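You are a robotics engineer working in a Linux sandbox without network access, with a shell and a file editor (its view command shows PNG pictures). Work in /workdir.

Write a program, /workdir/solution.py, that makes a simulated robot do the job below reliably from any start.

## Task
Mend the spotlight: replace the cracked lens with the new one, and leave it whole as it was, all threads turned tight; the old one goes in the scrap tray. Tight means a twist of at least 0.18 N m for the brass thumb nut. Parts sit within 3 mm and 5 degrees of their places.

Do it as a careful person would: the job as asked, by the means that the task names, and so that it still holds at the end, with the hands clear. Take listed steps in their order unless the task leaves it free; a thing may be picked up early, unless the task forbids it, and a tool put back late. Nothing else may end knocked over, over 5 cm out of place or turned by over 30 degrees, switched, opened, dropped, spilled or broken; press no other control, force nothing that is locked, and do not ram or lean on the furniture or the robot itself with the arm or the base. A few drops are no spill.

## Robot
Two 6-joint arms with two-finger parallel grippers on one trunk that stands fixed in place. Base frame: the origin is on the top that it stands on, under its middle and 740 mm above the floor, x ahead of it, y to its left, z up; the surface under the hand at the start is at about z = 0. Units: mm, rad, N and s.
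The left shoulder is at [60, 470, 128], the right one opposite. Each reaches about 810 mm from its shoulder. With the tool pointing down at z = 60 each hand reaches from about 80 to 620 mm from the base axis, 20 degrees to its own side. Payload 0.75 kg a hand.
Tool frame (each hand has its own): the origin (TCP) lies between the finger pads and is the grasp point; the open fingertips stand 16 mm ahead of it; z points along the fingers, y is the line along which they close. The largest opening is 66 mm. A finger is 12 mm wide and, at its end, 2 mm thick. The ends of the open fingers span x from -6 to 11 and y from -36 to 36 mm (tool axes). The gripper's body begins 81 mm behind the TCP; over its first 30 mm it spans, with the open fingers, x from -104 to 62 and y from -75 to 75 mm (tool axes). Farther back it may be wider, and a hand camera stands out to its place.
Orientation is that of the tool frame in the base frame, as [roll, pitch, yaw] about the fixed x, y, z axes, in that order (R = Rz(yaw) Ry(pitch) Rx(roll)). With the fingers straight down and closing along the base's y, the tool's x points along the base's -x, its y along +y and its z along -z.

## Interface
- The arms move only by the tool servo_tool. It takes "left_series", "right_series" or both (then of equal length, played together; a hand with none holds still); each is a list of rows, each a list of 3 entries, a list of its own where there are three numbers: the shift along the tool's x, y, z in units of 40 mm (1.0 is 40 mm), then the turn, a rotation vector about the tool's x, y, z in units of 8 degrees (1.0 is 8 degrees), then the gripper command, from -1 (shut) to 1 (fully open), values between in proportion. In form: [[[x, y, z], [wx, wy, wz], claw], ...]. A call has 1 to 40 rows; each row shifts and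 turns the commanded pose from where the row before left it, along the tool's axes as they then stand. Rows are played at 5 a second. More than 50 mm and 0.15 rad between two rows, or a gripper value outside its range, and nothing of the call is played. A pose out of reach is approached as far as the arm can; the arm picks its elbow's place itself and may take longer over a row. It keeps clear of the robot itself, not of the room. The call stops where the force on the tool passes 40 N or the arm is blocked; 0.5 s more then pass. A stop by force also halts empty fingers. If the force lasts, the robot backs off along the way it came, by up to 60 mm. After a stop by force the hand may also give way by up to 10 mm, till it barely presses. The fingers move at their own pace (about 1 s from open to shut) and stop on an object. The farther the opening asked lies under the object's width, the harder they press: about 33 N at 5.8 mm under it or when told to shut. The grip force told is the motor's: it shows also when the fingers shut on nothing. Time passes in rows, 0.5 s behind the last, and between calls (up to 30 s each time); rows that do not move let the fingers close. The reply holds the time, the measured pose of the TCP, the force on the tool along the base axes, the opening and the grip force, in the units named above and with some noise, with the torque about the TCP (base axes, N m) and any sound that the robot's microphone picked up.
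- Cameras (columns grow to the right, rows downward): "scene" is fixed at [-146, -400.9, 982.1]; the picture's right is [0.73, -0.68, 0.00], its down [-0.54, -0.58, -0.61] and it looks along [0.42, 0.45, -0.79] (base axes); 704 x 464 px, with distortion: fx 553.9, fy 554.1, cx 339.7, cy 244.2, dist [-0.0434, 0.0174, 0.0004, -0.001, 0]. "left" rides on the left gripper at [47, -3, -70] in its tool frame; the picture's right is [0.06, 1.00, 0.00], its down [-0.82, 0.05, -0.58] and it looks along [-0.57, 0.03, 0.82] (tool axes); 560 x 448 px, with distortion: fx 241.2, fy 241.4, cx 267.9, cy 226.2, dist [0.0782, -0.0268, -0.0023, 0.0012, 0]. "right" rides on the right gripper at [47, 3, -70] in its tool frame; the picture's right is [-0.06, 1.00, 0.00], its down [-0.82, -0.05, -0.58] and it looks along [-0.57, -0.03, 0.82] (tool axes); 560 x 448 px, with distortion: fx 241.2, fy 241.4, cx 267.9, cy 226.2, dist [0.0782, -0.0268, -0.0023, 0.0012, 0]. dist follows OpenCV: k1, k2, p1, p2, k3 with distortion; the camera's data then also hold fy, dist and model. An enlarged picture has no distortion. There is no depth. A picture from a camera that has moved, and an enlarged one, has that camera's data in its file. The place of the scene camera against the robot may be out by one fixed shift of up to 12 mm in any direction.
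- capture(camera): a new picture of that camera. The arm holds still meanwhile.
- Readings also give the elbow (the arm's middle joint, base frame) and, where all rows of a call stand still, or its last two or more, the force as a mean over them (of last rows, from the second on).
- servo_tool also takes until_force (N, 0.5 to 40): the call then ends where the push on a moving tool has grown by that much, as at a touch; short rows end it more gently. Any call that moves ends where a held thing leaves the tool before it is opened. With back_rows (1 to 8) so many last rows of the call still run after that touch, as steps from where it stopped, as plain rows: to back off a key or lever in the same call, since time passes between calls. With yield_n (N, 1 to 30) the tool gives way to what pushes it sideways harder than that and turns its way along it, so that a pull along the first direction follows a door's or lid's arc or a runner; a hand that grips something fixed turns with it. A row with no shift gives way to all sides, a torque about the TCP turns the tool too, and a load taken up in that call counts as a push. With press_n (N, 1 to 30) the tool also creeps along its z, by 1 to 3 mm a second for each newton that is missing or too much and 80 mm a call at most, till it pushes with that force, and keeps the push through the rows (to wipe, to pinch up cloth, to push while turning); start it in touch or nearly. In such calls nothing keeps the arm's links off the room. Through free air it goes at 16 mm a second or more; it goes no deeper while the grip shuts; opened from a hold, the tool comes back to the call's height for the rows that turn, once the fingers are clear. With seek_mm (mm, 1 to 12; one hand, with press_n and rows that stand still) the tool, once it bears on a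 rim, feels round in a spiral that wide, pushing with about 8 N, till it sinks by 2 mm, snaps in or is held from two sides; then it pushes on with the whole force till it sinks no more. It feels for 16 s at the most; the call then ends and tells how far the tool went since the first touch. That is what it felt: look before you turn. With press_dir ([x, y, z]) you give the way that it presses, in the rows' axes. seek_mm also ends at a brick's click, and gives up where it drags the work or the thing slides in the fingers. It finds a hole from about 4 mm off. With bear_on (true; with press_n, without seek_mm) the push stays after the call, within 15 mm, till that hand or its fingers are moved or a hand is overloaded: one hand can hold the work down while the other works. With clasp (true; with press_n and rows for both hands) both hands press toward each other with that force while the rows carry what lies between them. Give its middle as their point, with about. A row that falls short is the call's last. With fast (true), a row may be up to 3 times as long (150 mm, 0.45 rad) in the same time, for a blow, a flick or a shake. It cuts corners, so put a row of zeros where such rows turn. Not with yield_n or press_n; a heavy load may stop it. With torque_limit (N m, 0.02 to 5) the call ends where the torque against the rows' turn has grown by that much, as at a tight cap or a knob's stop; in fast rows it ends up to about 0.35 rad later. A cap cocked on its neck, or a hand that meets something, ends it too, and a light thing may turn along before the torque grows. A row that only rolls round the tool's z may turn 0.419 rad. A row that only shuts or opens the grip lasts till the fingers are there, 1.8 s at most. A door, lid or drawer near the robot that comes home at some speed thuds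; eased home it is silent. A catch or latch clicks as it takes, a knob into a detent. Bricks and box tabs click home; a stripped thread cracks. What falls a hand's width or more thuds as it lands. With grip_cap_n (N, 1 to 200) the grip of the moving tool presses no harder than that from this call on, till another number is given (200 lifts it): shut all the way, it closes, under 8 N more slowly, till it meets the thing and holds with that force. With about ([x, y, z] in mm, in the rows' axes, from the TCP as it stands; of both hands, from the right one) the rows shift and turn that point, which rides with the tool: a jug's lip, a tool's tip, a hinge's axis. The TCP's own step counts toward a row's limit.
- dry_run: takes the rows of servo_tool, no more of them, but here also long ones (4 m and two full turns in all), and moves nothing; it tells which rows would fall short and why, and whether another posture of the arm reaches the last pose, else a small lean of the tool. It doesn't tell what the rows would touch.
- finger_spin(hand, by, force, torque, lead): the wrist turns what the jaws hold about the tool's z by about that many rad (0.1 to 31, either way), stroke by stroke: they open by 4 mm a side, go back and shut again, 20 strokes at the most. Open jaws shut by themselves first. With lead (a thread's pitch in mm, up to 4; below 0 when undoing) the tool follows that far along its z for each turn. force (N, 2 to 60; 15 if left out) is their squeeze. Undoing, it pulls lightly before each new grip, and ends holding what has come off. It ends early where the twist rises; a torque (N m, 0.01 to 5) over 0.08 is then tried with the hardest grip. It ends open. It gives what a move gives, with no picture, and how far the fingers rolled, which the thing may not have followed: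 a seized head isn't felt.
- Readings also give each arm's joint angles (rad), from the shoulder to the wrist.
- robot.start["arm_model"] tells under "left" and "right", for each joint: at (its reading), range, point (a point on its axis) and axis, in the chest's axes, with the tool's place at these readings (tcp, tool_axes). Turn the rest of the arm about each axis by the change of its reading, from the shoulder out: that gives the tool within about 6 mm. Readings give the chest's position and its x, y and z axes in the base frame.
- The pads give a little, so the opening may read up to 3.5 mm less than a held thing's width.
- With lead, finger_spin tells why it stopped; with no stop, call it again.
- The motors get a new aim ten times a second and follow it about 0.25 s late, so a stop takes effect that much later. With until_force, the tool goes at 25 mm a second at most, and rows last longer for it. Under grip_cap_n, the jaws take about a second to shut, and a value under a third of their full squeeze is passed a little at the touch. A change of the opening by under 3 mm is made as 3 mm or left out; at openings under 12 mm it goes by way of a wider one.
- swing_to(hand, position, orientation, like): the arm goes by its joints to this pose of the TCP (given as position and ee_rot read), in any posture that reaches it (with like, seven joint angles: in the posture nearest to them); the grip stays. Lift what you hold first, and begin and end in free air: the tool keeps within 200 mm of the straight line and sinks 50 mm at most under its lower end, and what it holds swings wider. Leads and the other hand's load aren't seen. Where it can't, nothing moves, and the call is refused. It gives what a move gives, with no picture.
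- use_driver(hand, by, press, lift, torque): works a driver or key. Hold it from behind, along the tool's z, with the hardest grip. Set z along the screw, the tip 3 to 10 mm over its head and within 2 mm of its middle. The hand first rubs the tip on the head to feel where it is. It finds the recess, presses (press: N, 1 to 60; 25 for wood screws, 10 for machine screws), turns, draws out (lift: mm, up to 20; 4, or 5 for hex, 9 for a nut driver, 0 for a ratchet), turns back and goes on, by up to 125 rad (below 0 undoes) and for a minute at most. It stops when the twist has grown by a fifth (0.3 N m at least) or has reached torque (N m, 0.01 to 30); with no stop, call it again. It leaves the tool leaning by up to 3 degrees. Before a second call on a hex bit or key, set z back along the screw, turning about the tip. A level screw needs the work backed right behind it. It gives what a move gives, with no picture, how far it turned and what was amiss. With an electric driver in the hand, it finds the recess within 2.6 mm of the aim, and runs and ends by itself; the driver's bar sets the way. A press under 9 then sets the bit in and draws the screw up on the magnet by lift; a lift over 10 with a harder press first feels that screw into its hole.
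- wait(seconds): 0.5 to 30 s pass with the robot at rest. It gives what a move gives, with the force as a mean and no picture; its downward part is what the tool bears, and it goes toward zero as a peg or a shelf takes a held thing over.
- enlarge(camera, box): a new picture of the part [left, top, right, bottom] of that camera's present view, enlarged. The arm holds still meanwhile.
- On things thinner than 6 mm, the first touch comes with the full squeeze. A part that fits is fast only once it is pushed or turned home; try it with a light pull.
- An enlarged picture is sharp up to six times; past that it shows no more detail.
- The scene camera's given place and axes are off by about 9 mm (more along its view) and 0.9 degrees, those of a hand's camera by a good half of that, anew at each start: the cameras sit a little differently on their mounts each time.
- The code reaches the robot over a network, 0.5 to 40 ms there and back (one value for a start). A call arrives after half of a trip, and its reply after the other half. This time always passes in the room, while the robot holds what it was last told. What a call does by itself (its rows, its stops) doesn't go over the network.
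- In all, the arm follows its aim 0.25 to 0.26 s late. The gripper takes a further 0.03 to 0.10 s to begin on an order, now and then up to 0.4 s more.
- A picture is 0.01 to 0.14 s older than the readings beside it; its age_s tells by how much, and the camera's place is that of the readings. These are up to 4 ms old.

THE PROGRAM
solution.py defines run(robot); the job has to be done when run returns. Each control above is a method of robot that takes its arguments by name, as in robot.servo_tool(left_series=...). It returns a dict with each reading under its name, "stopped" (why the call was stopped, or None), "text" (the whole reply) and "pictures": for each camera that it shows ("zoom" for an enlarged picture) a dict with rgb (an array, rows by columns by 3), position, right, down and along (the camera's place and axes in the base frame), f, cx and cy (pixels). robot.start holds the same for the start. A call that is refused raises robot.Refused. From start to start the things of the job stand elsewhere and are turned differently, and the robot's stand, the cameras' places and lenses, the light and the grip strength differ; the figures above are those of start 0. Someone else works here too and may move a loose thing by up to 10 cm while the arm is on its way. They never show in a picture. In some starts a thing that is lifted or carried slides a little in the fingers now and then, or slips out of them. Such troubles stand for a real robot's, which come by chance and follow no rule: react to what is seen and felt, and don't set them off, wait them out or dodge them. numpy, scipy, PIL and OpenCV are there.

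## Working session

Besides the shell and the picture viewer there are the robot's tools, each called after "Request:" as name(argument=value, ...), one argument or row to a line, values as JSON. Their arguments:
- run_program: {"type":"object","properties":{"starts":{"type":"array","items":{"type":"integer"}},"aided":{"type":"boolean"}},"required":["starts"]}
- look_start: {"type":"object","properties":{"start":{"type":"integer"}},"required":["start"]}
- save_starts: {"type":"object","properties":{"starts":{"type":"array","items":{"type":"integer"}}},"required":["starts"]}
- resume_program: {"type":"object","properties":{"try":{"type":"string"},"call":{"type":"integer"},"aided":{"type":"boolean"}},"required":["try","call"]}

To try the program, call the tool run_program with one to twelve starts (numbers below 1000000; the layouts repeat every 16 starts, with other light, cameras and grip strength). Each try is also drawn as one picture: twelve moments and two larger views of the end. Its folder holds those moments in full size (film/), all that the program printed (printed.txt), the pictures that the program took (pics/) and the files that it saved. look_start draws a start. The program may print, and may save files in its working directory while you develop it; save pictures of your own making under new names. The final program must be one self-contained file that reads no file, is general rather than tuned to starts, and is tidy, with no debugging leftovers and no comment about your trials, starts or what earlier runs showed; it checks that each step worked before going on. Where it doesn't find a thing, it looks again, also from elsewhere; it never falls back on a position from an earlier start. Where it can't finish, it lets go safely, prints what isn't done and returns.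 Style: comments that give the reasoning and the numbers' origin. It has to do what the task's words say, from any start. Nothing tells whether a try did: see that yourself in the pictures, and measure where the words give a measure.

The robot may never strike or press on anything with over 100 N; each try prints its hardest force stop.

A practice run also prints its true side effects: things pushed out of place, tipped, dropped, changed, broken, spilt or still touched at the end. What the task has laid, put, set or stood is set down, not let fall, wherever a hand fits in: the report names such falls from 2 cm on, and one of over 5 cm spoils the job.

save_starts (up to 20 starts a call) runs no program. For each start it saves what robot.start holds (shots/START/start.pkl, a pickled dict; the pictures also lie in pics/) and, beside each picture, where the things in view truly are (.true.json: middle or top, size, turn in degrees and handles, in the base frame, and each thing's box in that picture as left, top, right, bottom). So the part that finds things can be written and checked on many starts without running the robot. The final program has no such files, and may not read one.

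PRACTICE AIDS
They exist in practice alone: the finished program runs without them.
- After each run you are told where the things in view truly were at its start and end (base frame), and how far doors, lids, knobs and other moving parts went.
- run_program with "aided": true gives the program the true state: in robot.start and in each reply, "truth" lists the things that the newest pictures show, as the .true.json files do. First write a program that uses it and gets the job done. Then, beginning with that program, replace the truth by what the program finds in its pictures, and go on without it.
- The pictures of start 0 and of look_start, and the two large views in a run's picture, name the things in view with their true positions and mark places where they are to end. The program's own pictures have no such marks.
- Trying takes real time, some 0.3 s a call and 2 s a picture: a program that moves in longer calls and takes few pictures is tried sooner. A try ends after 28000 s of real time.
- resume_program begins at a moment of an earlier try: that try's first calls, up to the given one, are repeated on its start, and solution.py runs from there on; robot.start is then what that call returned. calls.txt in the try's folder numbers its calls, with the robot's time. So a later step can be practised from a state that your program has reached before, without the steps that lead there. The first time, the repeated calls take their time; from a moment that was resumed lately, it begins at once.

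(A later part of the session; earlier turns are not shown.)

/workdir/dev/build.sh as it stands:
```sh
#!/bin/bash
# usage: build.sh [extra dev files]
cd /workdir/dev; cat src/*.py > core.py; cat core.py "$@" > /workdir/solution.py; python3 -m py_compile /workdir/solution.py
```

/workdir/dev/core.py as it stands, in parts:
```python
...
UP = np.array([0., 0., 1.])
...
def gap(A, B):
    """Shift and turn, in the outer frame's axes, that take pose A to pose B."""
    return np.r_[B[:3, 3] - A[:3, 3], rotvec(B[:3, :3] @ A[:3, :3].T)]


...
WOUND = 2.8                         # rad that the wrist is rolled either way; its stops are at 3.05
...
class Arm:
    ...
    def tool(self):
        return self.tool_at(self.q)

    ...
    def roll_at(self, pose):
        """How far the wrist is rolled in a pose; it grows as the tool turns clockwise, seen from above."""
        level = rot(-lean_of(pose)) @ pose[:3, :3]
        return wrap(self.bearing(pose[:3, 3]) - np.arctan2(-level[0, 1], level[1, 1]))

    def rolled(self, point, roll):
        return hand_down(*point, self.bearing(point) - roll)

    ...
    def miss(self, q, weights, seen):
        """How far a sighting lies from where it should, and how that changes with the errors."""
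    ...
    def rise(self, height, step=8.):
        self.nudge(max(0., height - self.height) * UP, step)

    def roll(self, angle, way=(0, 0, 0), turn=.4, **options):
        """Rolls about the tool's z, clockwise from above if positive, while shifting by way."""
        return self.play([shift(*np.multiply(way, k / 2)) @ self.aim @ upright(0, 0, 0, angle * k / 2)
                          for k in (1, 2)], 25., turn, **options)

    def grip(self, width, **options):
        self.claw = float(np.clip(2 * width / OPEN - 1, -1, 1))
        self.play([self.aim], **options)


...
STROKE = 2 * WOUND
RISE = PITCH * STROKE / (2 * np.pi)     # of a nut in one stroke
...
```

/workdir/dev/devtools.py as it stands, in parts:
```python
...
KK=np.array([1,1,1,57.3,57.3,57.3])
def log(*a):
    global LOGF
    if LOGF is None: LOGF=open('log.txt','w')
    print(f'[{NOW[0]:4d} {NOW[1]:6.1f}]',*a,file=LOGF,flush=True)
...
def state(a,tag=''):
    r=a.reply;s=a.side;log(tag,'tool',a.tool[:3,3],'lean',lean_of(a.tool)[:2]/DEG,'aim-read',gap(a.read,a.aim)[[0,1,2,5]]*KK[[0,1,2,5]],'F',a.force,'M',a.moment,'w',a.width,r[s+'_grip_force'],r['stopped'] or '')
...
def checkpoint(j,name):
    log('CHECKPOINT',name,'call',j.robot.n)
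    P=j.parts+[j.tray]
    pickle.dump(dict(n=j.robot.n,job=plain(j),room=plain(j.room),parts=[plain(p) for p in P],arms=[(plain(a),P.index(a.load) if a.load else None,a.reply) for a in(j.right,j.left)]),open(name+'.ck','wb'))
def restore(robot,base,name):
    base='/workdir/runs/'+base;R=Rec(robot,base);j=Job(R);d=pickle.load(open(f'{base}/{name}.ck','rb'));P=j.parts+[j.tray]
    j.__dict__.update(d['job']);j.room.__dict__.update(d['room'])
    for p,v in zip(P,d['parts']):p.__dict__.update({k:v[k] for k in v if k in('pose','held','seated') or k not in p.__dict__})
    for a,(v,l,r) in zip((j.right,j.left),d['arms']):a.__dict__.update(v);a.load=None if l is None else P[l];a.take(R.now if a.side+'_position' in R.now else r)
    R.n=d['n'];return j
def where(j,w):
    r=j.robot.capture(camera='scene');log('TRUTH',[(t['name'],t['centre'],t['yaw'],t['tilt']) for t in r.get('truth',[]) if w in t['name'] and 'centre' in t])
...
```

Request:
run_program(
  starts=[2,5,6,13],
)

```text
start 2: the program ran to its end; ended at 543 s after 358 calls; force stops 0; side effects: spot nut is still touched; picture: runs/021_start2/film.png
truly, at the start (base frame, mm): new lens middle [154.0, -2.0, 9.0], turned 41.0 degrees; lens retainer middle [290.0, -80.0, 137.0], turned -90.0 degrees; light shade middle [290.0, -80.0, 174.0], turned -90.0 degrees; brass thumb nut middle [290.0, -20.0, 160.0], turned -90.0 degrees; brass thumb nut middle [290.0, -140.0, 160.0], turned -90.0 degrees; cracked lens middle [290.0, -80.0, 134.0], turned -90.0 degrees; scrap tray top [449.0, -336.0, 4.0], turned -99.0 degrees; scrap tray middle [449.0, -336.0, 15.0], turned -99.0 degrees; stopwatch middle [160.0, 340.0, 9.0], turned -78.0 degrees; leaflet middle [555.0, 238.0, 133.0],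 turned -110.0 degrees
truly, at the end (base frame, mm): new lens middle [290.0, -81.0, 134.0], turned -34.0 degrees; lens retainer middle [290.0, -81.0, 137.0], turned -90.0 degrees; light shade middle [289.0, -80.0, 174.0], turned -90.0 degrees; brass thumb nut middle [154.0, -247.0, 9.0], turned 140.0 degrees; brass thumb nut middle [290.0, -140.0, 166.0], turned 110.0 degrees; cracked lens middle [450.0, -337.0, 13.0], turned -94.0 degrees; scrap tray top [449.0, -336.0, 4.0], turned -99.0 degrees; scrap tray middle [449.0, -336.0, 15.0], turned -99.0 degrees; stopwatch middle [160.0, 340.0, 9.0], turned -78.0 degrees; leaflet middle [555.0, 238.0, 133.0], turned -110.0 degrees; small carton middle [640.0, -340.0, 30.0], turned -84.0 degrees

start 5: the program crashed; ended at 398 s after 223 calls; force stops 0; side effects: spot lens old is still touched; picture: runs/021_start5/film.png
truly, at the start (base frame, mm): new lens middle [246.0, -220.0, 9.0], turned -28.0 degrees; lens retainer middle [290.0, -80.0, 137.0], turned -90.0 degrees; light shade middle [290.0, -80.0, 174.0], turned -90.0 degrees; brass thumb nut middle [290.0, -20.0, 160.0], turned -90.0 degrees; brass thumb nut middle [290.0, -140.0, 160.0], turned -90.0 degrees; cracked lens middle [290.0, -80.0, 134.0], turned -90.0 degrees; scrap tray top [490.0, -336.0, 4.0], turned -87.0 degrees; leaflet middle [449.0, 315.0, 133.0], turned -89.0 degrees; stopwatch middle [160.0, 340.0, 9.0], turned -78.0 degrees; scrap tray middle [490.0, -336.0, 15.0], turned -87.0 degrees
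truly, at the end (base frame, mm): new lens middle [246.0, -220.0, 9.0], turned -28.0 degrees; lens retainer middle [121.0, -156.0, 12.0], turned -124.0 degrees; light shade middle [316.0, -324.0, 26.0], turned -94.0 degrees; brass thumb nut middle [165.0, -232.0, 9.0], turned 124.0 degrees; brass thumb nut middle [240.0, -307.0, 9.0], turned 168.0 degrees; cracked lens middle [165.0, -201.0, 209.0], turned -10.0 degrees; scrap tray top [490.0, -336.0, 4.0], turned -87.0 degrees; leaflet middle [449.0, 315.0, 133.0], turned -89.0 degrees; stopwatch middle [160.0, 340.0, 9.0], turned -78.0 degrees; scrap tray middle [490.0, -336.0, 15.0], turned -87.0 degrees
Traceback (most recent call last):
  File "solution.py", line 1457, in run
    j.take_off(j.old_lens);j.scrap(j.old_lens);checkpoint(j,'bare');savemap(j,'map2')
                           ~~~~~~~^^^^^^^^^^^^
  File "solution.py", line 1312, in scrap
    self.search(arm, tray)
    ~~~~~~~~~~~^^^^^^^^^^^
  File "solution.py", line 1147, in search
    raise Trouble(f'the {part.name} is nowhere to be seen')
<run_path>.Trouble: the scrap tray is nowhere to be seen

start 6: the program ran to its end; ended at 553 s after 373 calls; force stops 0; side effects: spot nut is still touched; picture: runs/021_start6/film.png
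truly, at the start (base frame, mm): new lens middle [175.0, -58.0, 9.0], turned 95.0 degrees; lens retainer middle [290.0, -80.0, 137.0], turned -90.0 degrees; light shade middle [290.0, -80.0, 174.0], turned -90.0 degrees; brass thumb nut middle [290.0, -20.0, 160.0], turned -90.0 degrees; brass thumb nut middle [290.0, -140.0, 160.0], turned -90.0 degrees; cracked lens middle [290.0, -80.0, 134.0], turned -90.0 degrees; scrap tray top [377.0, -350.0, 4.0], turned -95.0 degrees; scrap tray middle [377.0, -350.0, 15.0], turned -95.0 degrees; stopwatch middle [160.0, 340.0, 9.0], turned -78.0 degrees
truly, at the end (base frame, mm): new lens middle [290.0, -81.0, 134.0], turned -114.0 degrees; lens retainer middle [289.0, -80.0, 137.0], turned -90.0 degrees; light shade middle [290.0, -81.0, 174.0], turned -90.0 degrees; brass thumb nut middle [259.0, -285.0, 9.0], turned 122.0 degrees; brass thumb nut middle [290.0, -140.0, 166.0], turned 112.0 degrees; cracked lens middle [376.0, -349.0, 13.0], turned -94.0 degrees; scrap tray top [377.0, -350.0, 4.0], turned -95.0 degrees; scrap tray middle [377.0, -350.0, 15.0], turned -95.0 degrees; leaflet middle [530.0, 146.0, 133.0], turned -72.0 degrees; stopwatch middle [160.0, 340.0, 9.0], turned -78.0 degrees; small carton middle [640.0, -340.0, 30.0], turned -84.0 degrees

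start 13: the program ran to its end; ended at 549 s after 361 calls; force stops 0; side effects: spot nut is still touched; picture: runs/021_start13/film.png
truly, at the start (base frame, mm): new lens middle [238.0, 46.0, 9.0], turned -156.0 degrees; lens retainer middle [290.0, -80.0, 137.0], turned -90.0 degrees; light shade middle [290.0, -80.0, 174.0], turned -90.0 degrees; brass thumb nut middle [290.0, -20.0, 160.0], turned -90.0 degrees; brass thumb nut middle [290.0, -140.0, 160.0], turned -90.0 degrees; cracked lens middle [290.0, -80.0, 134.0], turned -90.0 degrees; scrap tray top [355.0, -311.0, 4.0], turned -123.0 degrees; scrap tray middle [355.0, -311.0, 15.0], turned -123.0 degrees; leaflet middle [508.0, 306.0, 133.0], turned -89.0 degrees; stopwatch middle [160.0, 340.0, 9.0], turned -78.0 degrees
truly, at the end (base frame, mm): new lens middle [290.0, -80.0, 134.0], turned -141.0 degrees; lens retainer middle [290.0, -80.0, 137.0], turned -90.0 degrees; light shade middle [291.0, -81.0, 174.0], turned -90.0 degrees; brass thumb nut middle [136.0, -202.0, 9.0], turned 170.0 degrees; brass thumb nut middle [290.0, -140.0, 166.0], turned 111.0 degrees; cracked lens middle [350.0, -308.0, 13.0], turned -125.0 degrees; scrap tray top [355.0, -311.0, 4.0], turned -123.0 degrees; scrap tray middle [355.0, -311.0, 15.0], turned -123.0 degrees; leaflet middle [508.0, 306.0, 133.0], turned -89.0 degrees; stopwatch middle [160.0, 340.0, 9.0], turned -78.0 degrees; small carton middle [640.0, -340.0, 30.0], turned -84.0 degrees
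```

```bash
cd /workdir/runs; grep -v ' pic ' 021_start2/log.txt | cut -c1-215 | sed -n '1,60p'; echo ...; grep -v ' pic ' 021_start5/log.txt | cut -c1-200 | grep -v travel | tail -12
```

```text
[   1    0.0] candidate [331. -97.] fit(0.18 n840)
[   1    0.0]   travel right [ 289.58 -302.82  350.91] -> [ 249.47 -107.45  350.  ] roll 0.0 n 9 top 351 clear [32, 32, 32, 32, 32, 32, 32, 32, 32]
[   4    6.1] candidate [291. -69.] fit(0.72 n837)
[   4    6.1]   travel right [ 247.7  -113.5   349.44] -> [ 198.71 -282.83  270.  ] roll 0.0 n 9 top 341 clear [32, 32, 32, 32, 32, 32, 32, 32, 32]
[   7   10.3] fingers right fit(0.98 n118) [ 1.11 -2.18  0.11 -0.51  0.33 -0.49]
[  10   11.7] scene fit(0.69 n874) [ 3.46  4.05 -3.42]
[  10   11.7]   travel right [ 197.16 -281.05  268.52] -> [ 262.7  -114.44  270.  ] roll 0.0 n 8 top 270 clear [32, 32, 32, 32, 32, 32, 32, 27]
[  13   16.2] sight right fit(0.72 n818) [-0.66 -0.    0.3   0.04 -0.06  0.12]
[  15   17.9]   travel right [ 263.99 -115.69  268.36] -> [ 282.24 -108.69  260.  ] roll 1.0 n 12 top 275 clear [32, 29, 25, 23, 26, 26, 31, 32, 32, 32, 32, 32]
[  18   22.5] sight right fit(0.76 n751) [-0.25 -0.2   0.4   0.2   0.35 -0.03]
[  20   24.2]   travel right [ 280.89 -106.06  257.84] -> [262.9  -94.59 280.  ] roll -1.2 n 24 top 303 clear [32, 32, 32, 32, 32, 32, 32, 32, 32, 32, 30, 32, 32, 32, 32, 30, 27, 26, 25, 30, 29, 32, 32, 29]
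[  23   31.2] sight right fit(0.75 n644) [ 0.19  0.4  -0.17  0.2  -0.33  0.01]
[  25   33.0]   travel right [266.47 -93.61 273.79] -> [ 282.72 -135.36  240.  ] roll -2.6 n 13 top 271 clear [26, 26, 26, 31, 31, 32, 32, 32, 32, 32, 32, 31, 28]
[  28   37.7] sight right fit(0.77 n717) [-0.82 -0.3  -0.29 -0.1  -0.47  0.12]
[  30   39.1]   travel right [ 281.8  -131.02  237.75] -> [254.1  -87.72 265.  ] roll 1.84 n 47 top 313 clear [32, 32, 32, 32, 32, 32, 32, 32, 32, 32, 32, 32, 32, 32, 32, 32, 32, 32, 32, 32, 32, 32, 32, 32, 32, 32, 
[  34   51.4] sight right fit(0.78 n782) [ 0.01  0.16  0.26  0.23  0.16 -0.03]
[  36   52.8]   travel right [256.52 -86.73 261.37] -> [ 262.05 -114.02  290.  ] roll -0.4 n 24 top 291 clear [32, 32, 32, 32, 32, 32, 32, 32, 32, 32, 32, 32, 28, 24, 24, 24, 24, 27, 31, 32, 32, 32, 32, 32]
[  39   60.0] sight right fit(0.74 n797) [ 0.02  0.01 -0.41  0.02 -0.21  0.04]
[  41   61.4] errors [-0.   -0.04 -1.31  0.37  2.54  0.44] [ 1.02  3.97 -0.    0.15] [-0.69  2.72 -0.74  0.21 -0.37  0.34] [281.71 -79.3 ] 0.4462727885737941
[  42   61.4] scene fit(0.69 n874) [ 4.34  3.46 -3.15]
[  42   61.4] survey scrap tray 0.94 [ 438. -334.]
[  42   61.4] survey new lens 1.0 [146.  -4.]
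[  42   61.4] CHECKPOINT survey call 42
[  43   87.7]   travel right [ 260.67 -113.12  289.61] -> [ 282.18 -139.3   219.5 ] roll 2.8 n 30 top 287 clear [32, 32, 32, 32, 32, 32, 32, 32, 32, 32, 32, 32, 32, 32, 32, 32, 32, 32, 32, 32, 32, 32, 32, 30, 30, 28
[  46   95.7] sight right fit(0.77 n370) [-0.19 -0.08  0.17  0.15  0.25 -0.01]
[  50  100.7]   stroke 0 [ 0.14  0.65 -0.46 -0.37  0.24  0.1 ]
[  52  104.9]   turned tool [ 282.13 -138.89  175.59] lean [ 0.59 -0.13] aim-read [ 1.42 -2.32 -3.76  0.39] F [1.3 3.8 1. ] M [ 0.24  0.06 -0.08] w 22.7 32.9 
[  54  109.2]   stroke 1 [-0.01  3.01  0.4   0.18  0.1  -0.21]
[  56  113.5]   turned tool [ 279.74 -140.57  175.83] lean [-0.25  0.44] aim-read [ 3.7  -0.33 -3.25  0.29] F [2.2 5.1 3.6] M [-0.06  0.28 -0.13] w 22.7 33.4 
[  58  117.8]   stroke 2 [-0.01  2.04  0.51  0.17 -0.03 -0.44]
[  60  122.3]   turned tool [ 280.69 -139.92  176.72] lean [-0.27  0.34] aim-read [ 2.8   0.87 -3.02  0.52] F [ 0.2  1.4 -0.3] M [ 0.36  0.11 -0.1 ] w 22.7 32.9 
[  62  126.6]   stroke 3 [ 0.42  0.91  0.22  0.16 -0.15 -0.09]
[  64  130.9]   turned tool [ 281.61 -139.07  177.9 ] lean [-0.22  0.22] aim-read [ 1.89  1.2  -3.02  0.52] F [-1.1  1.1  1.4] M [ 0.04 -0.01 -0.14] w 22.7 32.7 
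[  66  135.2]   stroke 4 [-0.28  0.04 -0.29  0.29  0.09 -0.13]
[  68  139.7]   turned tool [ 282.35 -138.43  178.96] lean [-0.09 -0.02] aim-read [ 1.44  1.14 -3.09  0.64] F [-0.4  2.3  0.1] M [ 0.19 -0.08 -0.08] w 23.0 33.0 
[  70  144.0]   stroke 5 [ 0.49  0.38 -0.41  0.41 -0.08 -0.66]
[  72  148.4]   turned tool [ 280.82 -139.71  180.27] lean [-0.58  0.35] aim-read [ 2.77  2.47 -3.57  0.53] F [-2.2 -1.4  0.6] M [ 0.16 -0.09 -0.12] w 22.7 33.0 
[  74  153.3]   stroke 6 [ 0.33 -1.   -0.8   0.14 -0.01 -0.41]
[  76  158.0]   turned tool [ 282.73 -138.45  181.92] lean [-0.15 -0.09] aim-read [ 1.17  1.39 -4.73  0.53] F [ 0.6  2.2 -0.4] M [-0.07  0.06 -0.04] w 23.0 32.7 
[  77  159.2]   pulled tool [ 282.24 -139.3   187.49] lean [-0.52  0.15] aim-read [ 1.67  2.29 -1.23  0.02] F [-0.5  0.6 -3.4] M [ 0.15 -0.03 -0.1 ] w 23.0 33.2 
[  78  161.0]   place for right nut [ 205. -275.    0.] 0.72 clear 32
[  78  161.0]   travel right [ 281.92 -140.06  215.59] -> [ 204.7  -275.79   63.68] roll 0.21 n 33 top 214 clear [25, 26, 24, 27, 29, 28, 30, 32, 32, 32, 32, 32, 32, 32, 32, 32, 32, 32, 32, 32, 32, 32, 32, 32, 32, 3
[  81  170.2]   measure right nut fit(0.51 n54) [ 0.57  0.4  -2.39 -0.66  1.12  0.02]
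[  81  170.2]   held [-0.96  0.05 25.47] tilt 1.3 w 22.7
[  84  173.9]       sink [ 205.13 -275.39   28.23] 0.0 [ 1.1 -0.8  2.2]
[  85  174.7]       sink [ 205.19 -275.26   26.34] 0.0 [ 1.8 -0.8 11.1]
[  86  175.4]       sink [ 205.24 -275.14   26.28] 2.4 [-2.3 -5.3 20.3]
[  86  175.4]   down right nut [ 206.43 -273.97    0.85] 0.3
[  89  179.0] CHECKPOINT right call 89
[  90  180.0]   travel right [ 201.43 -280.68   65.37] -> [281.63 -19.2  219.5 ] roll 2.8 n 34 top 245 clear [32, 32, 32, 32, 32, 32, 32, 32, 32, 32, 32, 32, 32, 32, 32, 32, 32, 32, 32, 32, 32, 31, 32, 31, 30, 30, 3
[  93  189.2] sight right fit(0.71 n572) [-0.13 -0.64 -0.85 -0.17 -0.26 -0.09]
[  97  193.9]   stroke 0 [ 0.37 -0.18 -2.43 -0.32  0.08  0.09]
[  99  198.4]   turned tool [280.53 -20.32 177.13] lean [ 0.41 -0.23] aim-read [-2.13  1.6  -0.89  1.03] F [ 1.9  1.4 -0.5] M [ 0.31  0.08 -0.11] w 24.1 33.2 
[ 101  203.1]   stroke 1 [ 1.47  0.15 -1.35 -0.16  0.14 -0.88]
[ 103  207.6]   turned tool [280.72 -20.05 177.44] lean [ 0.53 -0.28] aim-read [-2.1   1.19 -1.86  1.25] F [ 0.6  0.8 -1.1] M [ 0.09  0.09 -0.09] w 22.7 33.1 
[ 105  212.0]   stroke 2 [ 0.71  0.14 -1.65 -0.3   0.36 -0.81]
[ 107  216.5]   turned tool [280.29 -20.41 178.59] lean [ 0.57 -0.17] aim-read [-0.82  1.58 -2.87  1.13] F [-1.7 -5.  -4.6] M [ 0.34  0.11 -0.04] w 22.7 32.9 
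[ 109  221.0]   stroke 3 [ 0.93  0.61 -0.47 -0.25  0.15 -0.96]
[ 111  225.7]   turned tool [280.21 -20.66 178.16] lean [ 0.39 -0.2 ] aim-read [-0.3   1.87 -2.47  1.14] F [-2.6 -6.1 -7.8] M [ 0.41  0.08 -0.07] w 22.7 32.5 
[ 113  230.2]   stroke 4 [ 1.42  1.28 -0.76 -0.07  0.08 -0.8 ]
...
[ 175  326.3]   measure retainer fit(0.86 n157) [ 0.23  0.6  -0.62 -1.18  0.41 -0.3 ]
[ 175  326.3]   held [ 0.65 -0.18 30.79] tilt 1.2 w 55.6
[ 178  330.0]       sink [ 115.17 -153.88   33.24] 0.0 [0.8 0.5 0.9]
[ 179  330.7]       sink [ 115.05 -153.44   31.99] 0.6 [-1.  -0.2  8.2]
[ 180  331.4]       sink [ 115.05 -153.44   31.92] 3.0 [ 0.2  0.  13.6]
[ 180  331.4]   down retainer [ 115.02 -153.47    1.12] 0.0
[ 183  334.8] CHECKPOINT retainer call 183
[ 187  340.8] sight right fit(0.86 n422) [-0.16  0.34  0.08 -0.06  0.07  0.02]
[ 190  343.6]   measure cracked lens fit(0.64 n62) [ 0.41  0.39 -0.16 -0.26  0.07  0.  ]
[ 193  346.6]   at grip [-0.51  0.68  0.81 -0.03  0.1   0.18]
[ 194  348.3]   shut cracked lens 50.8 [284.   -79.7  150.37]
[ 199  356.1] scene fit(0.83 n564) [-15.63  14.24  -2.27]
```

```bash
cd /workdir/runs; for s in 2 6 13; do echo == $s; sed -n '/CHECKPOINT bare/,$p' 021_start$s/log.txt | grep -v -e ' pic ' -e travel -e sink | cut -c1-150; done
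```

```text
== 2
[ 213  383.5] CHECKPOINT bare call 213
[ 213  383.5]   grip right new lens clear 17 roll 0.08 lean [ 0. -0.  0.]
[ 214  384.6]   grip right new lens clear 17 roll 0.08 lean [ 0. -0.  0.]
[ 217  391.7]   recognise new lens 1.0 fit(0.67 n132) [144.88  -0.23  -3.89]
[ 221  396.5]   measure new lens fit(0.37 n130) [ 0.16 -0.13 -1.08  0.08  0.56  0.01]
[ 224  399.5]   at grip [ 1.63 -0.47  0.02 -0.1  -0.14 -0.18]
[ 225  400.9]   shut new lens 50.1 [143.6   -0.12  26.32]
[ 226  402.5] CHECKPOINT heldnew call 226
[ 229  410.5]   measure new lens fit(0.65 n112) [-0.55  0.19  1.84 -0.39 -0.66  0.01]
[ 229  410.5]   held [ 0.54 -0.13 25.33] tilt 0.9 w 50.1
[ 231  411.6]   seat fit(0.75 n168) [0.05 0.37 0.84 0.07 0.45 0.01]
[ 235  415.1]   poke new lens 0 [ 0.27  0.88 -1.62 -0.25  0.   -0.14]
[ 243  421.0]   ended new lens [-0.38  0.32  0.29 -1.07  0.5  -0.09] [2.5 6.5 9.1]
[ 248  425.1]   measure new lens fit(0.57 n84) [ 0.22 -0.22 -0.17  0.91 -0.35 -0.  ]
[ 248  425.1] CHECKPOINT innew call 248
[ 249  425.9]   grip right retainer clear 32 roll 0.45 lean [ 0. -0.  0.]
[ 252  431.7]   recognise retainer 0.81 fit(0.83 n177) [ 100.72 -170.24    1.24]
[ 256  436.8]   measure retainer fit(0.89 n174) [-0.05  0.68  1.04  0.19 -0.03  0.08]
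[ 259  439.7]   at grip [ 0.71  0.06 -0.04 -0.11  0.05 -0.36]
[ 260  441.1]   shut retainer 55.4 [  99.68 -169.64   30.95]
[ 261  442.7] CHECKPOINT heldret call 261
[ 264  448.2]   measure retainer fit(0.84 n158) [ 0.34  0.59  0.07  0.67  0.28 -0.03]
[ 264  448.2]   held [-1.35 -0.07 29.73] tilt 0.7 w 55.4
[ 266  449.3]   seat fit(0.91 n55) [-0.03  0.71 -0.69 -0.2   0.06 -0.03]
[ 270  452.8]   poke retainer 0 [-0.65 -0.39  2.18  0.11  0.01 -0.34]
[ 288  466.4]   ended retainer [-0.36  0.58 -0.49 -0.21  0.14 -0.38] [2.6 5.6 9.9]
[ 293  470.5]   measure retainer fit(0.92 n102) [ 0.29  0.09 -0.08 -0.02  0.03  0.35]
[ 293  470.5] CHECKPOINT inret call 293
[ 294  471.3]   grip right shade clear 32 roll 0.74 lean [ 0. -0.  0.]
[ 297  479.9]   recognise shade 0.75 fit(0.78 n394) [ 279.83 -292.     -0.5 ]
[ 301  484.9]   measure shade fit(0.82 n370) [0.42 0.77 0.15 0.2  0.21 0.05]
[ 304  487.9]   at grip [-0.48  0.42 -0.49  0.24 -0.17  0.16]
[ 305  489.3]   shut shade 57.1 [ 280.7  -291.8    31.04]
[ 306  490.9] CHECKPOINT heldsha call 306
[ 309  496.4]   measure shade fit(0.73 n323) [ 0.22  0.17  0.16 -0.03 -0.22 -0.  ]
[ 309  496.4]   held [ 0.23 -0.   30.81] tilt 0.2 w 57.1
[ 311  497.5]   seat fit(0.83 n118) [ 0.12  0.04  0.82 -0.06  0.31  0.07]
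[ 315  501.0]   poke shade 0 [ 0.85 -0.31  0.02  0.09 -0.2  -0.06]
[ 325  508.4]   ended shade [ 0.81 -0.36  0.75 -0.45  0.04 -0.19] [2.8 7.4 9.5]
[ 330  512.5]   measure shade fit(0.73 n284) [-0.74  0.51  0.13  0.02  0.36  0.19]
[ 330  512.5] CHECKPOINT insha call 330
[ 331  513.6]   grip right right nut clear 24 roll 0.14 lean [ 0. -0.  0.]
[ 334  518.9]   recognise right nut 0.98 fit(0.75 n93) [ 203.37 -278.51    0.24]
[ 338  523.7]   measure right nut fit(0.51 n85) [-0.24  0.62  1.94  0.41 -0.49  0.  ]
[ 341  526.6]   at grip [-1.19  0.25 -0.03  0.01  0.17  0.15]
[ 342  527.8]   shut right nut 22.7 [ 203.41 -278.17   23.63]
[ 343  529.3] CHECKPOINT heldnut call 343
[ 346  533.9]   measure right nut fit(0.50 n53) [ 0.77  0.76 -0.75 -0.47 -0.43  0.  ]
[ 346  533.9]   held [-0.59 -0.1  22.77] tilt 0.7 w 22.7
[ 348  535.0]   seat fit(0.67 n71) [-0.08  0.4   0.56  0.1   0.22 -0.09]
[ 352  538.4]   poke right nut 0 [ 0.91 -0.35 -0.9   0.03 -0.17 -0.11]
[ 358  542.9]   ended right nut [ 0.18 -0.12 -5.89 -0.01  0.02 -0.16] [ 0.8  3.6 11.4]
[ 358  542.9] CHECKPOINT onstud call 358
== 6
[ 211  373.4] CHECKPOINT bare call 211
[ 211  373.4]   grip right new lens clear 18 roll -2.38 lean [  6.   -10.39   0.  ]
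[ 212  374.6]   grip right new lens clear 18 roll -2.38 lean [  6.   -10.39   0.  ]
[ 216  387.3]   recognise new lens 0.98 fit(0.78 n113) [183.2  -63.43  -4.81]
[ 220  392.0]   measure new lens fit(0.47 n111) [ 0.17 -0.47 -3.89 -0.18  1.17 -0.  ]
[ 223  395.0]   at grip [-0.47  0.18  0.56  0.05 -0.34 -0.01]
[ 224  396.6]   shut new lens 50.7 [182.17 -65.68  22.05]
[ 225  398.2] CHECKPOINT heldnew call 225
[ 229  410.1]   measure new lens fit(0.43 n94) [ 0.16 -0.14  0.05  0.5  -2.17  0.  ]
[ 229  410.1]   held [-3.55  0.05 25.19] tilt 13.8 w 50.7
[ 231  411.2]   seat fit(0.75 n134) [-0.05  0.27  1.06 -0.04  0.43 -0.04]
[ 235  414.6]   poke new lens 0 [-0.59  0.53 -0.05  0.12  0.08 -0.1 ]
[ 242  419.9]   ended new lens [-1.59  0.4   2.83 -0.25  0.06  0.01] [ 4.6  5.6 11. ]
[ 247  423.9]   measure new lens fit(0.69 n102) [ 0.05 -0.29  0.47  0.11 -0.13  0.  ]
[ 247  423.9] CHECKPOINT innew call 247
[ 248  424.7]   grip right retainer clear 32 roll 0.46 lean [ 0. -0.  0.]
[ 251  429.9]   recognise retainer 0.89 fit(0.81 n196) [ 445.4  -199.92    0.93]
[ 255  434.9]   measure retainer fit(0.87 n179) [ 0.53 -0.06  0.53  0.15  0.12 -0.02]
[ 258  437.7]   at grip [ 0.71 -0.44 -0.57 -0.19  0.22 -0.03]
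[ 259  439.1]   shut retainer 55.5 [ 444.91 -199.84   30.85]
[ 260  440.6] CHECKPOINT heldret call 260
[ 263  448.4]   measure retainer fit(0.83 n165) [-0.06 -0.16 -0.18  0.85 -0.21 -0.  ]
[ 263  448.4]   held [-1.24 -0.14 30.33] tilt 0.8 w 55.5
[ 265  449.5]   seat fit(0.87 n39) [ 0.09  0.48 -0.16 -0.14 -0.02  0.06]
[ 269  452.7]   poke retainer 0 [ 0.96 -0.48 -0.51 -0.37  0.28 -0.36]
[ 291  468.6]   ended retainer [ 0.57  0.44 -0.31 -1.21  0.89 -0.33] [3.3 4.8 9.4]
[ 296  473.0]   measure retainer fit(0.95 n114) [-0.58  0.44 -0.04 -0.12 -0.1   0.35]
[ 296  473.0] CHECKPOINT inret call 296
[ 297  473.8]   grip right shade clear 32 roll -1.04 lean [ 0. -0.  0.]
[ 300  479.0]   recognise shade 0.75 fit(0.73 n394) [ 157.95 -215.44   -0.4 ]
[ 304  484.0]   measure shade fit(0.73 n362) [ 0.28  0.14 -0.04 -0.17 -0.36  0.02]
[ 307  486.8]   at grip [ 0.01 -0.6   0.02 -0.15 -0.23 -0.05]
[ 308  488.3]   shut shade 56.9 [ 157.38 -214.76   30.43]
[ 309  489.8] CHECKPOINT heldsha call 309
[ 312  498.7]   measure shade fit(0.70 n326) [ 0.54  0.06  0.4  -0.07 -0.15  0.  ]
[ 312  498.7]   held [ 0.61 -0.1  30.09] tilt 0.1 w 56.9
[ 314  499.8]   seat fit(0.86 n132) [-0.01  0.14  0.58 -0.02  0.02 -0.04]
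[ 318  503.2]   poke shade 0 [-0.22  0.15  1.18  0.24 -0.06 -0.  ]
[ 328  510.4]   ended shade [-0.13  1.36 -0.41 -0.45  0.47  0.02] [5.  8.9 6.6]
[ 333  514.3]   measure shade fit(0.71 n285) [ 0.06 -1.1   0.12 -0.05 -0.08 -0.15]
[ 333  514.3] CHECKPOINT insha call 333
[ 334  515.4]   grip right right nut clear 23 roll 0.14 lean [ 0. -0.  0.]
[ 337  520.9]   recognise right nut 1.0 fit(0.78 n93) [ 204.25 -276.59    0.77]
[ 341  525.8]   measure right nut fit(0.51 n86) [-0.31 -0.51  2.04  0.17 -0.26 -0.  ]
[ 344  528.6]   at grip [-0.2  -1.17  0.93 -0.13 -0.03 -0.07]
[ 345  529.7]   shut right nut 22.6 [ 203.88 -276.4    23.18]
[ 346  531.2] CHECKPOINT heldnut call 346
[ 349  535.8]   measure right nut fit(0.65 n48) [ 1.92  0.52 -0.93 -0.28  1.23 -0.  ]
[ 349  535.8]   held [-0.56 -0.08 22.29] tilt 1.3 w 22.6
[ 351  536.9]   seat fit(0.85 n72) [ 0.09  0.16  0.98  0.2  -0.18 -0.04]
[ 355  540.2]   poke right nut 0 [ 0.19 -0.77  1.51  0.27 -0.2  -0.19]
[ 358  542.4]   ended right nut [  0.14  -0.64 -11.22  -0.03   0.03  -0.15] [3.8 4.5 6.6]
[ 361  544.7]   measure right nut fit(0.62 n48) [ 0.54 -0.01 -0.26  0.62  0.2  -0.01]
[ 361  544.7]   held [-0.97  0.03 22.8 ] tilt 1.5 w 22.6
[ 363  545.8]   seat fit(0.85 n77) [-0.01  0.06  0.5   0.17 -0.15 -0.11]
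[ 367  549.1]   poke right nut 1 [ 0.52 -0.11 -0.34 -0.13  0.    0.12]
[ 373  553.5]   ended right nut [-0.02  0.23 -6.   -0.5   0.41 -0.05] [2.8 4.  9.7]
[ 373  553.5] CHECKPOINT onstud call 373
== 13
[ 222  394.8] CHECKPOINT bare call 222
[ 222  394.8]   grip right new lens clear 5 roll 1.53 lean [ -3.11 -11.59   0.  ]
[ 223  396.0]   grip right new lens clear 5 roll 1.53 lean [ -3.11 -11.59   0.  ]
[ 226  403.5]   recognise new lens 0.98 fit(0.69 n135) [230.46  48.36  -3.06]
[ 230  408.3]   measure new lens fit(0.42 n134) [-0.5   0.26 -1.13 -0.07 -0.01 -0.  ]
[ 233  411.2]   at grip [ 1.04 -0.44  0.08 -0.06  0.13  0.05]
[ 234  412.7]   shut new lens 50.4 [226.64  49.68  25.8 ]
[ 235  414.2] CHECKPOINT heldnew call 235
[ 238  421.1]   measure new lens fit(0.45 n114) [ 0.07  0.5   0.49  0.12 -0.72  0.01]
[ 238  421.1]   held [ 1.78  0.1  26.42] tilt 11.3 w 50.4
[ 240  422.2]   seat fit(0.69 n203) [ 0.97 -0.05  0.19 -0.19 -0.15 -0.18]
[ 244  425.9]   poke new lens 0 [-0.06 -0.06  0.19 -0.03 -0.11 -0.19]
[ 249  429.6]   ended new lens [-0.77 -0.89  0.42 -0.07 -0.02 -0.01] [0.2 3.2 9.6]
[ 254  433.6]   measure new lens fit(0.62 n76) [ 1.36  0.72 -0.37 -0.42  1.14 -0.  ]
[ 254  433.6] CHECKPOINT innew call 254
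[ 255  434.4]   grip right retainer clear 32 roll -0.2 lean [ 0. -0.  0.]
[ 258  441.5]   recognise retainer 0.85 fit(0.80 n189) [ 324.82 -469.28    2.08]
[ 262  446.7]   measure retainer fit(0.87 n184) [ 0.96 -0.27  1.29  0.17 -0.09 -0.02]
[ 265  449.6]   at grip [-0.78 -1.13 -0.14 -0.08  0.12 -0.14]
[ 266  451.0]   shut retainer 55.6 [ 326.39 -468.58   31.39]
[ 267  452.6] CHECKPOINT heldret call 267
[ 270  459.8]   measure retainer fit(0.84 n163) [ 0.11  0.21 -0.16  0.83 -0.21 -0.07]
[ 270  459.8]   held [ 0.39 -0.17 30.26] tilt 0.8 w 55.6
[ 272  460.9]   seat fit(0.81 n50) [ 0.45  0.3  -0.34 -0.15  0.   -0.12]
[ 276  464.5]   poke retainer 0 [-0.18  0.18  0.5   0.07 -0.    0.05]
[ 294  477.8]   ended retainer [-0.28 -0.44 -0.38 -0.22  0.16 -0.01] [ 2.   4.4 10.8]
[ 299  481.8]   measure retainer fit(0.94 n135) [ 0.33  0.65  0.14 -0.24 -0.27 -0.05]
[ 299  481.8] CHECKPOINT inret call 299
[ 300  482.7]   grip right shade clear 32 roll 0.38 lean [ 0. -0.  0.]
[ 303  488.0]   recognise shade 0.76 fit(0.76 n395) [ 129.84 -110.01   -1.53]
[ 307  493.1]   measure shade fit(0.76 n362) [ 0.39  0.49 -0.94 -0.41  0.02 -0.06]
[ 310  496.1]   at grip [-0.12  0.62  0.94  0.36 -0.04  0.06]
[ 311  497.5]   shut shade 56.7 [ 130.36 -109.73   28.86]
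[ 312  499.1] CHECKPOINT heldsha call 312
[ 315  505.3]   measure shade fit(0.76 n341) [ 0.67  0.35  0.69  0.   -0.35  0.01]
[ 315  505.3]   held [-0.88 -0.04 29.45] tilt 0.5 w 56.7
[ 317  506.4]   seat fit(0.89 n133) [ 0.28 -0.25 -1.49 -0.1  -0.   -0.1 ]
[ 321  509.9]   poke shade 0 [-0.63  0.06  0.23  0.12 -0.1   0.18]
[ 329  515.8]   ended shade [-1.13  0.4  -1.97  0.02 -0.01  0.36] [ 3.3  7.6 10.2]
[ 334  519.8]   measure shade fit(0.64 n230) [ 1.2  -0.58  0.38 -0.07 -1.16 -0.05]
[ 334  519.8] CHECKPOINT insha call 334
[ 335  520.9]   grip right right nut clear 27 roll 0.47 lean [ 0. -0.  0.]
[ 338  526.4]   recognise right nut 1.0 fit(0.74 n91) [ 205.29 -245.65    0.48]
[ 342  531.1]   measure right nut fit(0.45 n88) [ 0.54  0.36  1.29  0.2  -0.75  0.  ]
[ 345  534.0]   at grip [ 0.22  0.02 -0.1   0.14  0.15 -0.24]
[ 346  535.1]   shut right nut 22.8 [ 205.64 -245.1    23.77]
[ 347  536.7] CHECKPOINT heldnut call 347
[ 350  541.1]   measure right nut fit(0.59 n50) [ 1.54  0.92 -0.15  0.01  1.85 -0.01]
[ 350  541.1]   held [-0.18  0.05 23.17] tilt 2.0 w 22.8
[ 352  542.2]   seat fit(0.85 n66) [ 0.6   0.15  0.91  0.05 -0.13 -0.2 ]
[ 356  545.6]   poke right nut 0 [-0.19 -0.08  3.08  0.28 -0.12  0.19]
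[ 361  549.3]   ended right nut [-0.03 -0.19 -5.97 -0.35  0.24  0.11] [3.2 5.5 7.9]
[ 361  549.3] CHECKPOINT onstud call 361
```

```bash
cd /workdir/dev; cat > y2.py <<'EOF'
def run(robot):
    j=restore(robot,'021_start2','onstud');a=j.right;nut=j.nuts[0];state(a,'resumed');where(j,'nut')
    point=a.tool[:3,3].copy();total=0;a.load=None
    ang=WOUND-a.roll_at(a.tool);a.roll(ang,-ang/6.28*UP);total+=ang;state(a,f'turned {total/6.283:.2f}');where(j,'nut')
    point[2]-=ang/6.28;miss=np.zeros(6)
    for k in range(8):
        a.grip(34);a.roll(-STROKE,.6*miss[:3]);miss=gap(a.tool,a.rolled(point,-WOUND));log('miss',miss*KK)
        a.grip(0);state(a,'shut')
        if total+STROKE<5.5*6.283:
            a.roll(STROKE,-RISE*UP);total+=STROKE;point[2]-=RISE;state(a,f'turned {total/6.283:.2f}');where(j,'nut')
        else:
            checkpoint(j,f'slow{k}')
            for i in range(36):
                a.roll(.15,-.024*UP);total+=.15;state(a,f'  {total/6.283:.3f} j7 {a.q[5]:.3f}')
                if i%6==5:where(j,'nut')
            point[2]-=RISE
            if total>7*6.283:break
    a.grip(34);a.rise(220);where(j,'nut')
EOF
./build.sh devtools.py y2.py; grep ' pic ' ../runs/021_start2/log.txt | awk '{printf "%s:%s%s ", $(NF>6?5:5),$6,$7}'; echo; grep ' pic ' ../runs/021_start5/log.txt | tail -3; tail -25 ../runs/021_start5/log.txt | cut -c1-120
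```

```text
0:fingers 1:scene 2:sight 3:sight 4:sight 5:sight 6:sight 7:sight 8:scene 9:sight 10:measureright 11:sight 12:measureleft 13:sight 14:measureshade 15:measureshade 16:sight 17:measureretainer 18:measureretainer 19:sight 20:measurecracked 21:scene 22:measurecracked 23:recnew 24:measurenew 25:measurenew 26:seatnew 27:measurenew 28:recretainer 29:measureretainer 30:measureretainer 31:seatretainer 32:measureretainer 33:recshade 34:measureshade 35:measureshade 36:seatshade 37:measureshade 38:recright 39:measureright 40:measureright 41:seatright 
[ 187  340.8]       pic 19 sight
[ 190  343.6]       pic 20 measure cracked lens
[ 199  356.1]       pic 21 scene
[ 175  326.3]       pic 18 measure retainer
[ 175  326.3]   held [ 0.65 -0.18 30.79] tilt 1.2 w 55.6
[ 178  330.0]       sink [ 115.17 -153.88   33.24] 0.0 [0.8 0.5 0.9]
[ 179  330.7]       sink [ 115.05 -153.44   31.99] 0.6 [-1.  -0.2  8.2]
[ 180  331.4]       sink [ 115.05 -153.44   31.92] 3.0 [ 0.2  0.  13.6]
[ 180  331.4]   down retainer [ 115.02 -153.47    1.12] 0.0
[ 183  334.8] CHECKPOINT retainer call 183
[ 184  335.5]   travel right [ 114.45 -161.2    67.6 ] -> [283.06 -79.3  197.5 ] roll 1.05 n 14 top 198 clear [32, 32, 3
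[ 187  340.8] sight right fit(0.86 n422) [-0.16  0.34  0.08 -0.06  0.07  0.02]
[ 187  340.8]       pic 19 sight
[ 190  343.6]   measure cracked lens fit(0.64 n62) [ 0.41  0.39 -0.16 -0.26  0.07  0.  ]
[ 190  343.6]       pic 20 measure cracked lens
[ 193  346.6]   at grip [-0.51  0.68  0.81 -0.03  0.1   0.18]
[ 194  348.3]   shut cracked lens 50.8 [284.   -79.7  150.37]
[ 195  350.4]   travel right [282.13 -82.01 171.08] -> [ 460.95 -342.08  170.  ] roll 0.0 n 18 top 215 clear [25, 32, 27
[ 199  356.1] scene fit(0.83 n564) [-15.63  14.24  -2.27]
[ 199  356.1]       pic 21 scene
[ 199  356.1]   travel right [ 460.18 -341.55  170.28] -> [ 480. -336.  230.] roll 0.0 n 4 top 230 clear [31, 32, 29, 32
[ 202  361.8]   travel right [ 476.51 -336.08  225.6 ] -> [ 480. -336.  230.] roll 1.5 n 14 top 230 clear [29, 27, 28, 2
[ 205  367.0]   travel right [ 480.21 -337.46  226.58] -> [ 250. -300.  230.] roll 0.0 n 14 top 230 clear [32, 32, 32, 3
[ 208  375.4]   travel right [ 252.58 -299.85  229.02] -> [ 450. -400.  230.] roll 0.0 n 10 top 230 clear [32, 32, 32, 3
[ 211  379.9]   travel right [ 446.91 -399.03  227.02] -> [ 450. -150.  230.] roll 0.0 n 11 top 230 clear [32, 32, 32, 3
[ 214  384.8]   travel right [ 451.72 -151.94  228.09] -> [277.1  -27.71 230.  ] roll 0.0 n 9 top 230 clear [32, 32, 32,
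[ 217  389.3]   travel right [277.31 -28.79 227.09] -> [160.   0. 230.] roll 0.0 n 6 top 230 clear [32, 32, 32, 32, 32, 
[ 220  393.1]   travel right [163.66   3.55 220.33] -> [ 160. -200.  230.] roll 0.0 n 9 top 230 clear [32, 32, 32, 32, 3
```

Request:
resume_program(
  try="021_start2",
  call=358,
  aided=true,
)

```text
start 2: the program crashed; ended at 669 s after 115 calls; force stops 0; side effects: none; picture: runs/022_start2/film.png
truly, at the start (base frame, mm): new lens middle [154.0, -2.0, 9.0], turned 41.0 degrees; lens retainer middle [290.0, -80.0, 137.0], turned -90.0 degrees; light shade middle [290.0, -80.0, 174.0], turned -90.0 degrees; brass thumb nut middle [290.0, -20.0, 160.0], turned -90.0 degrees; brass thumb nut middle [290.0, -140.0, 160.0], turned -90.0 degrees; cracked lens middle [290.0, -80.0, 134.0], turned -90.0 degrees; scrap tray top [449.0, -336.0, 4.0], turned -99.0 degrees; scrap tray middle [449.0, -336.0, 15.0], turned -99.0 degrees; stopwatch middle [160.0, 340.0, 9.0], turned -78.0 degrees; leaflet middle [555.0, 238.0, 133.0], turned -110.0 degrees
truly, at the end (base frame, mm): new lens middle [290.0, -81.0, 134.0], turned -34.0 degrees; lens retainer middle [290.0, -81.0, 137.0], turned -90.0 degrees; light shade middle [289.0, -80.0, 174.0], turned -90.0 degrees; brass thumb nut middle [154.0, -247.0, 9.0], turned 140.0 degrees; brass thumb nut middle [290.0, -140.0, 161.0], turned 103.0 degrees; cracked lens middle [450.0, -337.0, 13.0], turned -94.0 degrees; scrap tray top [449.0, -336.0, 4.0], turned -99.0 degrees; scrap tray middle [449.0, -336.0, 15.0], turned -99.0 degrees; stopwatch middle [160.0, 340.0, 9.0], turned -78.0 degrees; leaflet middle [555.0, 238.0, 133.0], turned -110.0 degrees; small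 carton middle [640.0, -340.0, 30.0], turned -84.0 degrees
Traceback (most recent call last):
  File "solution.py", line 1465, in run
    a.roll(.15,-.024*UP);total+=.15;state(a,f'  {total/6.283:.3f} j7 {a.q[5]:.3f}')
    ~~~~~~^^^^^^^^^^^^^^
  File "solution.py", line 819, in roll
    return self.play([shift(*np.multiply(way, k / 2)) @ self.aim @ upright(0, 0, 0, angle * k / 2)
           ~~~~~~~~~^^^^^^^^^^^^^^^^^^^^^^^^^^^^^^^^^^^^^^^^^^^^^^^^^^^^^^^^^^^^^^^^^^^^^^^^^^^^^^
  File "solution.py", line 773, in play
    raise Mishap('a move was stopped: ' + str(self.reply['stopped']))
<run_path>.Mishap: a move was stopped: stopped in row 2 (right hand): the held thing left the tool; the commanded pose is now the measured one
```

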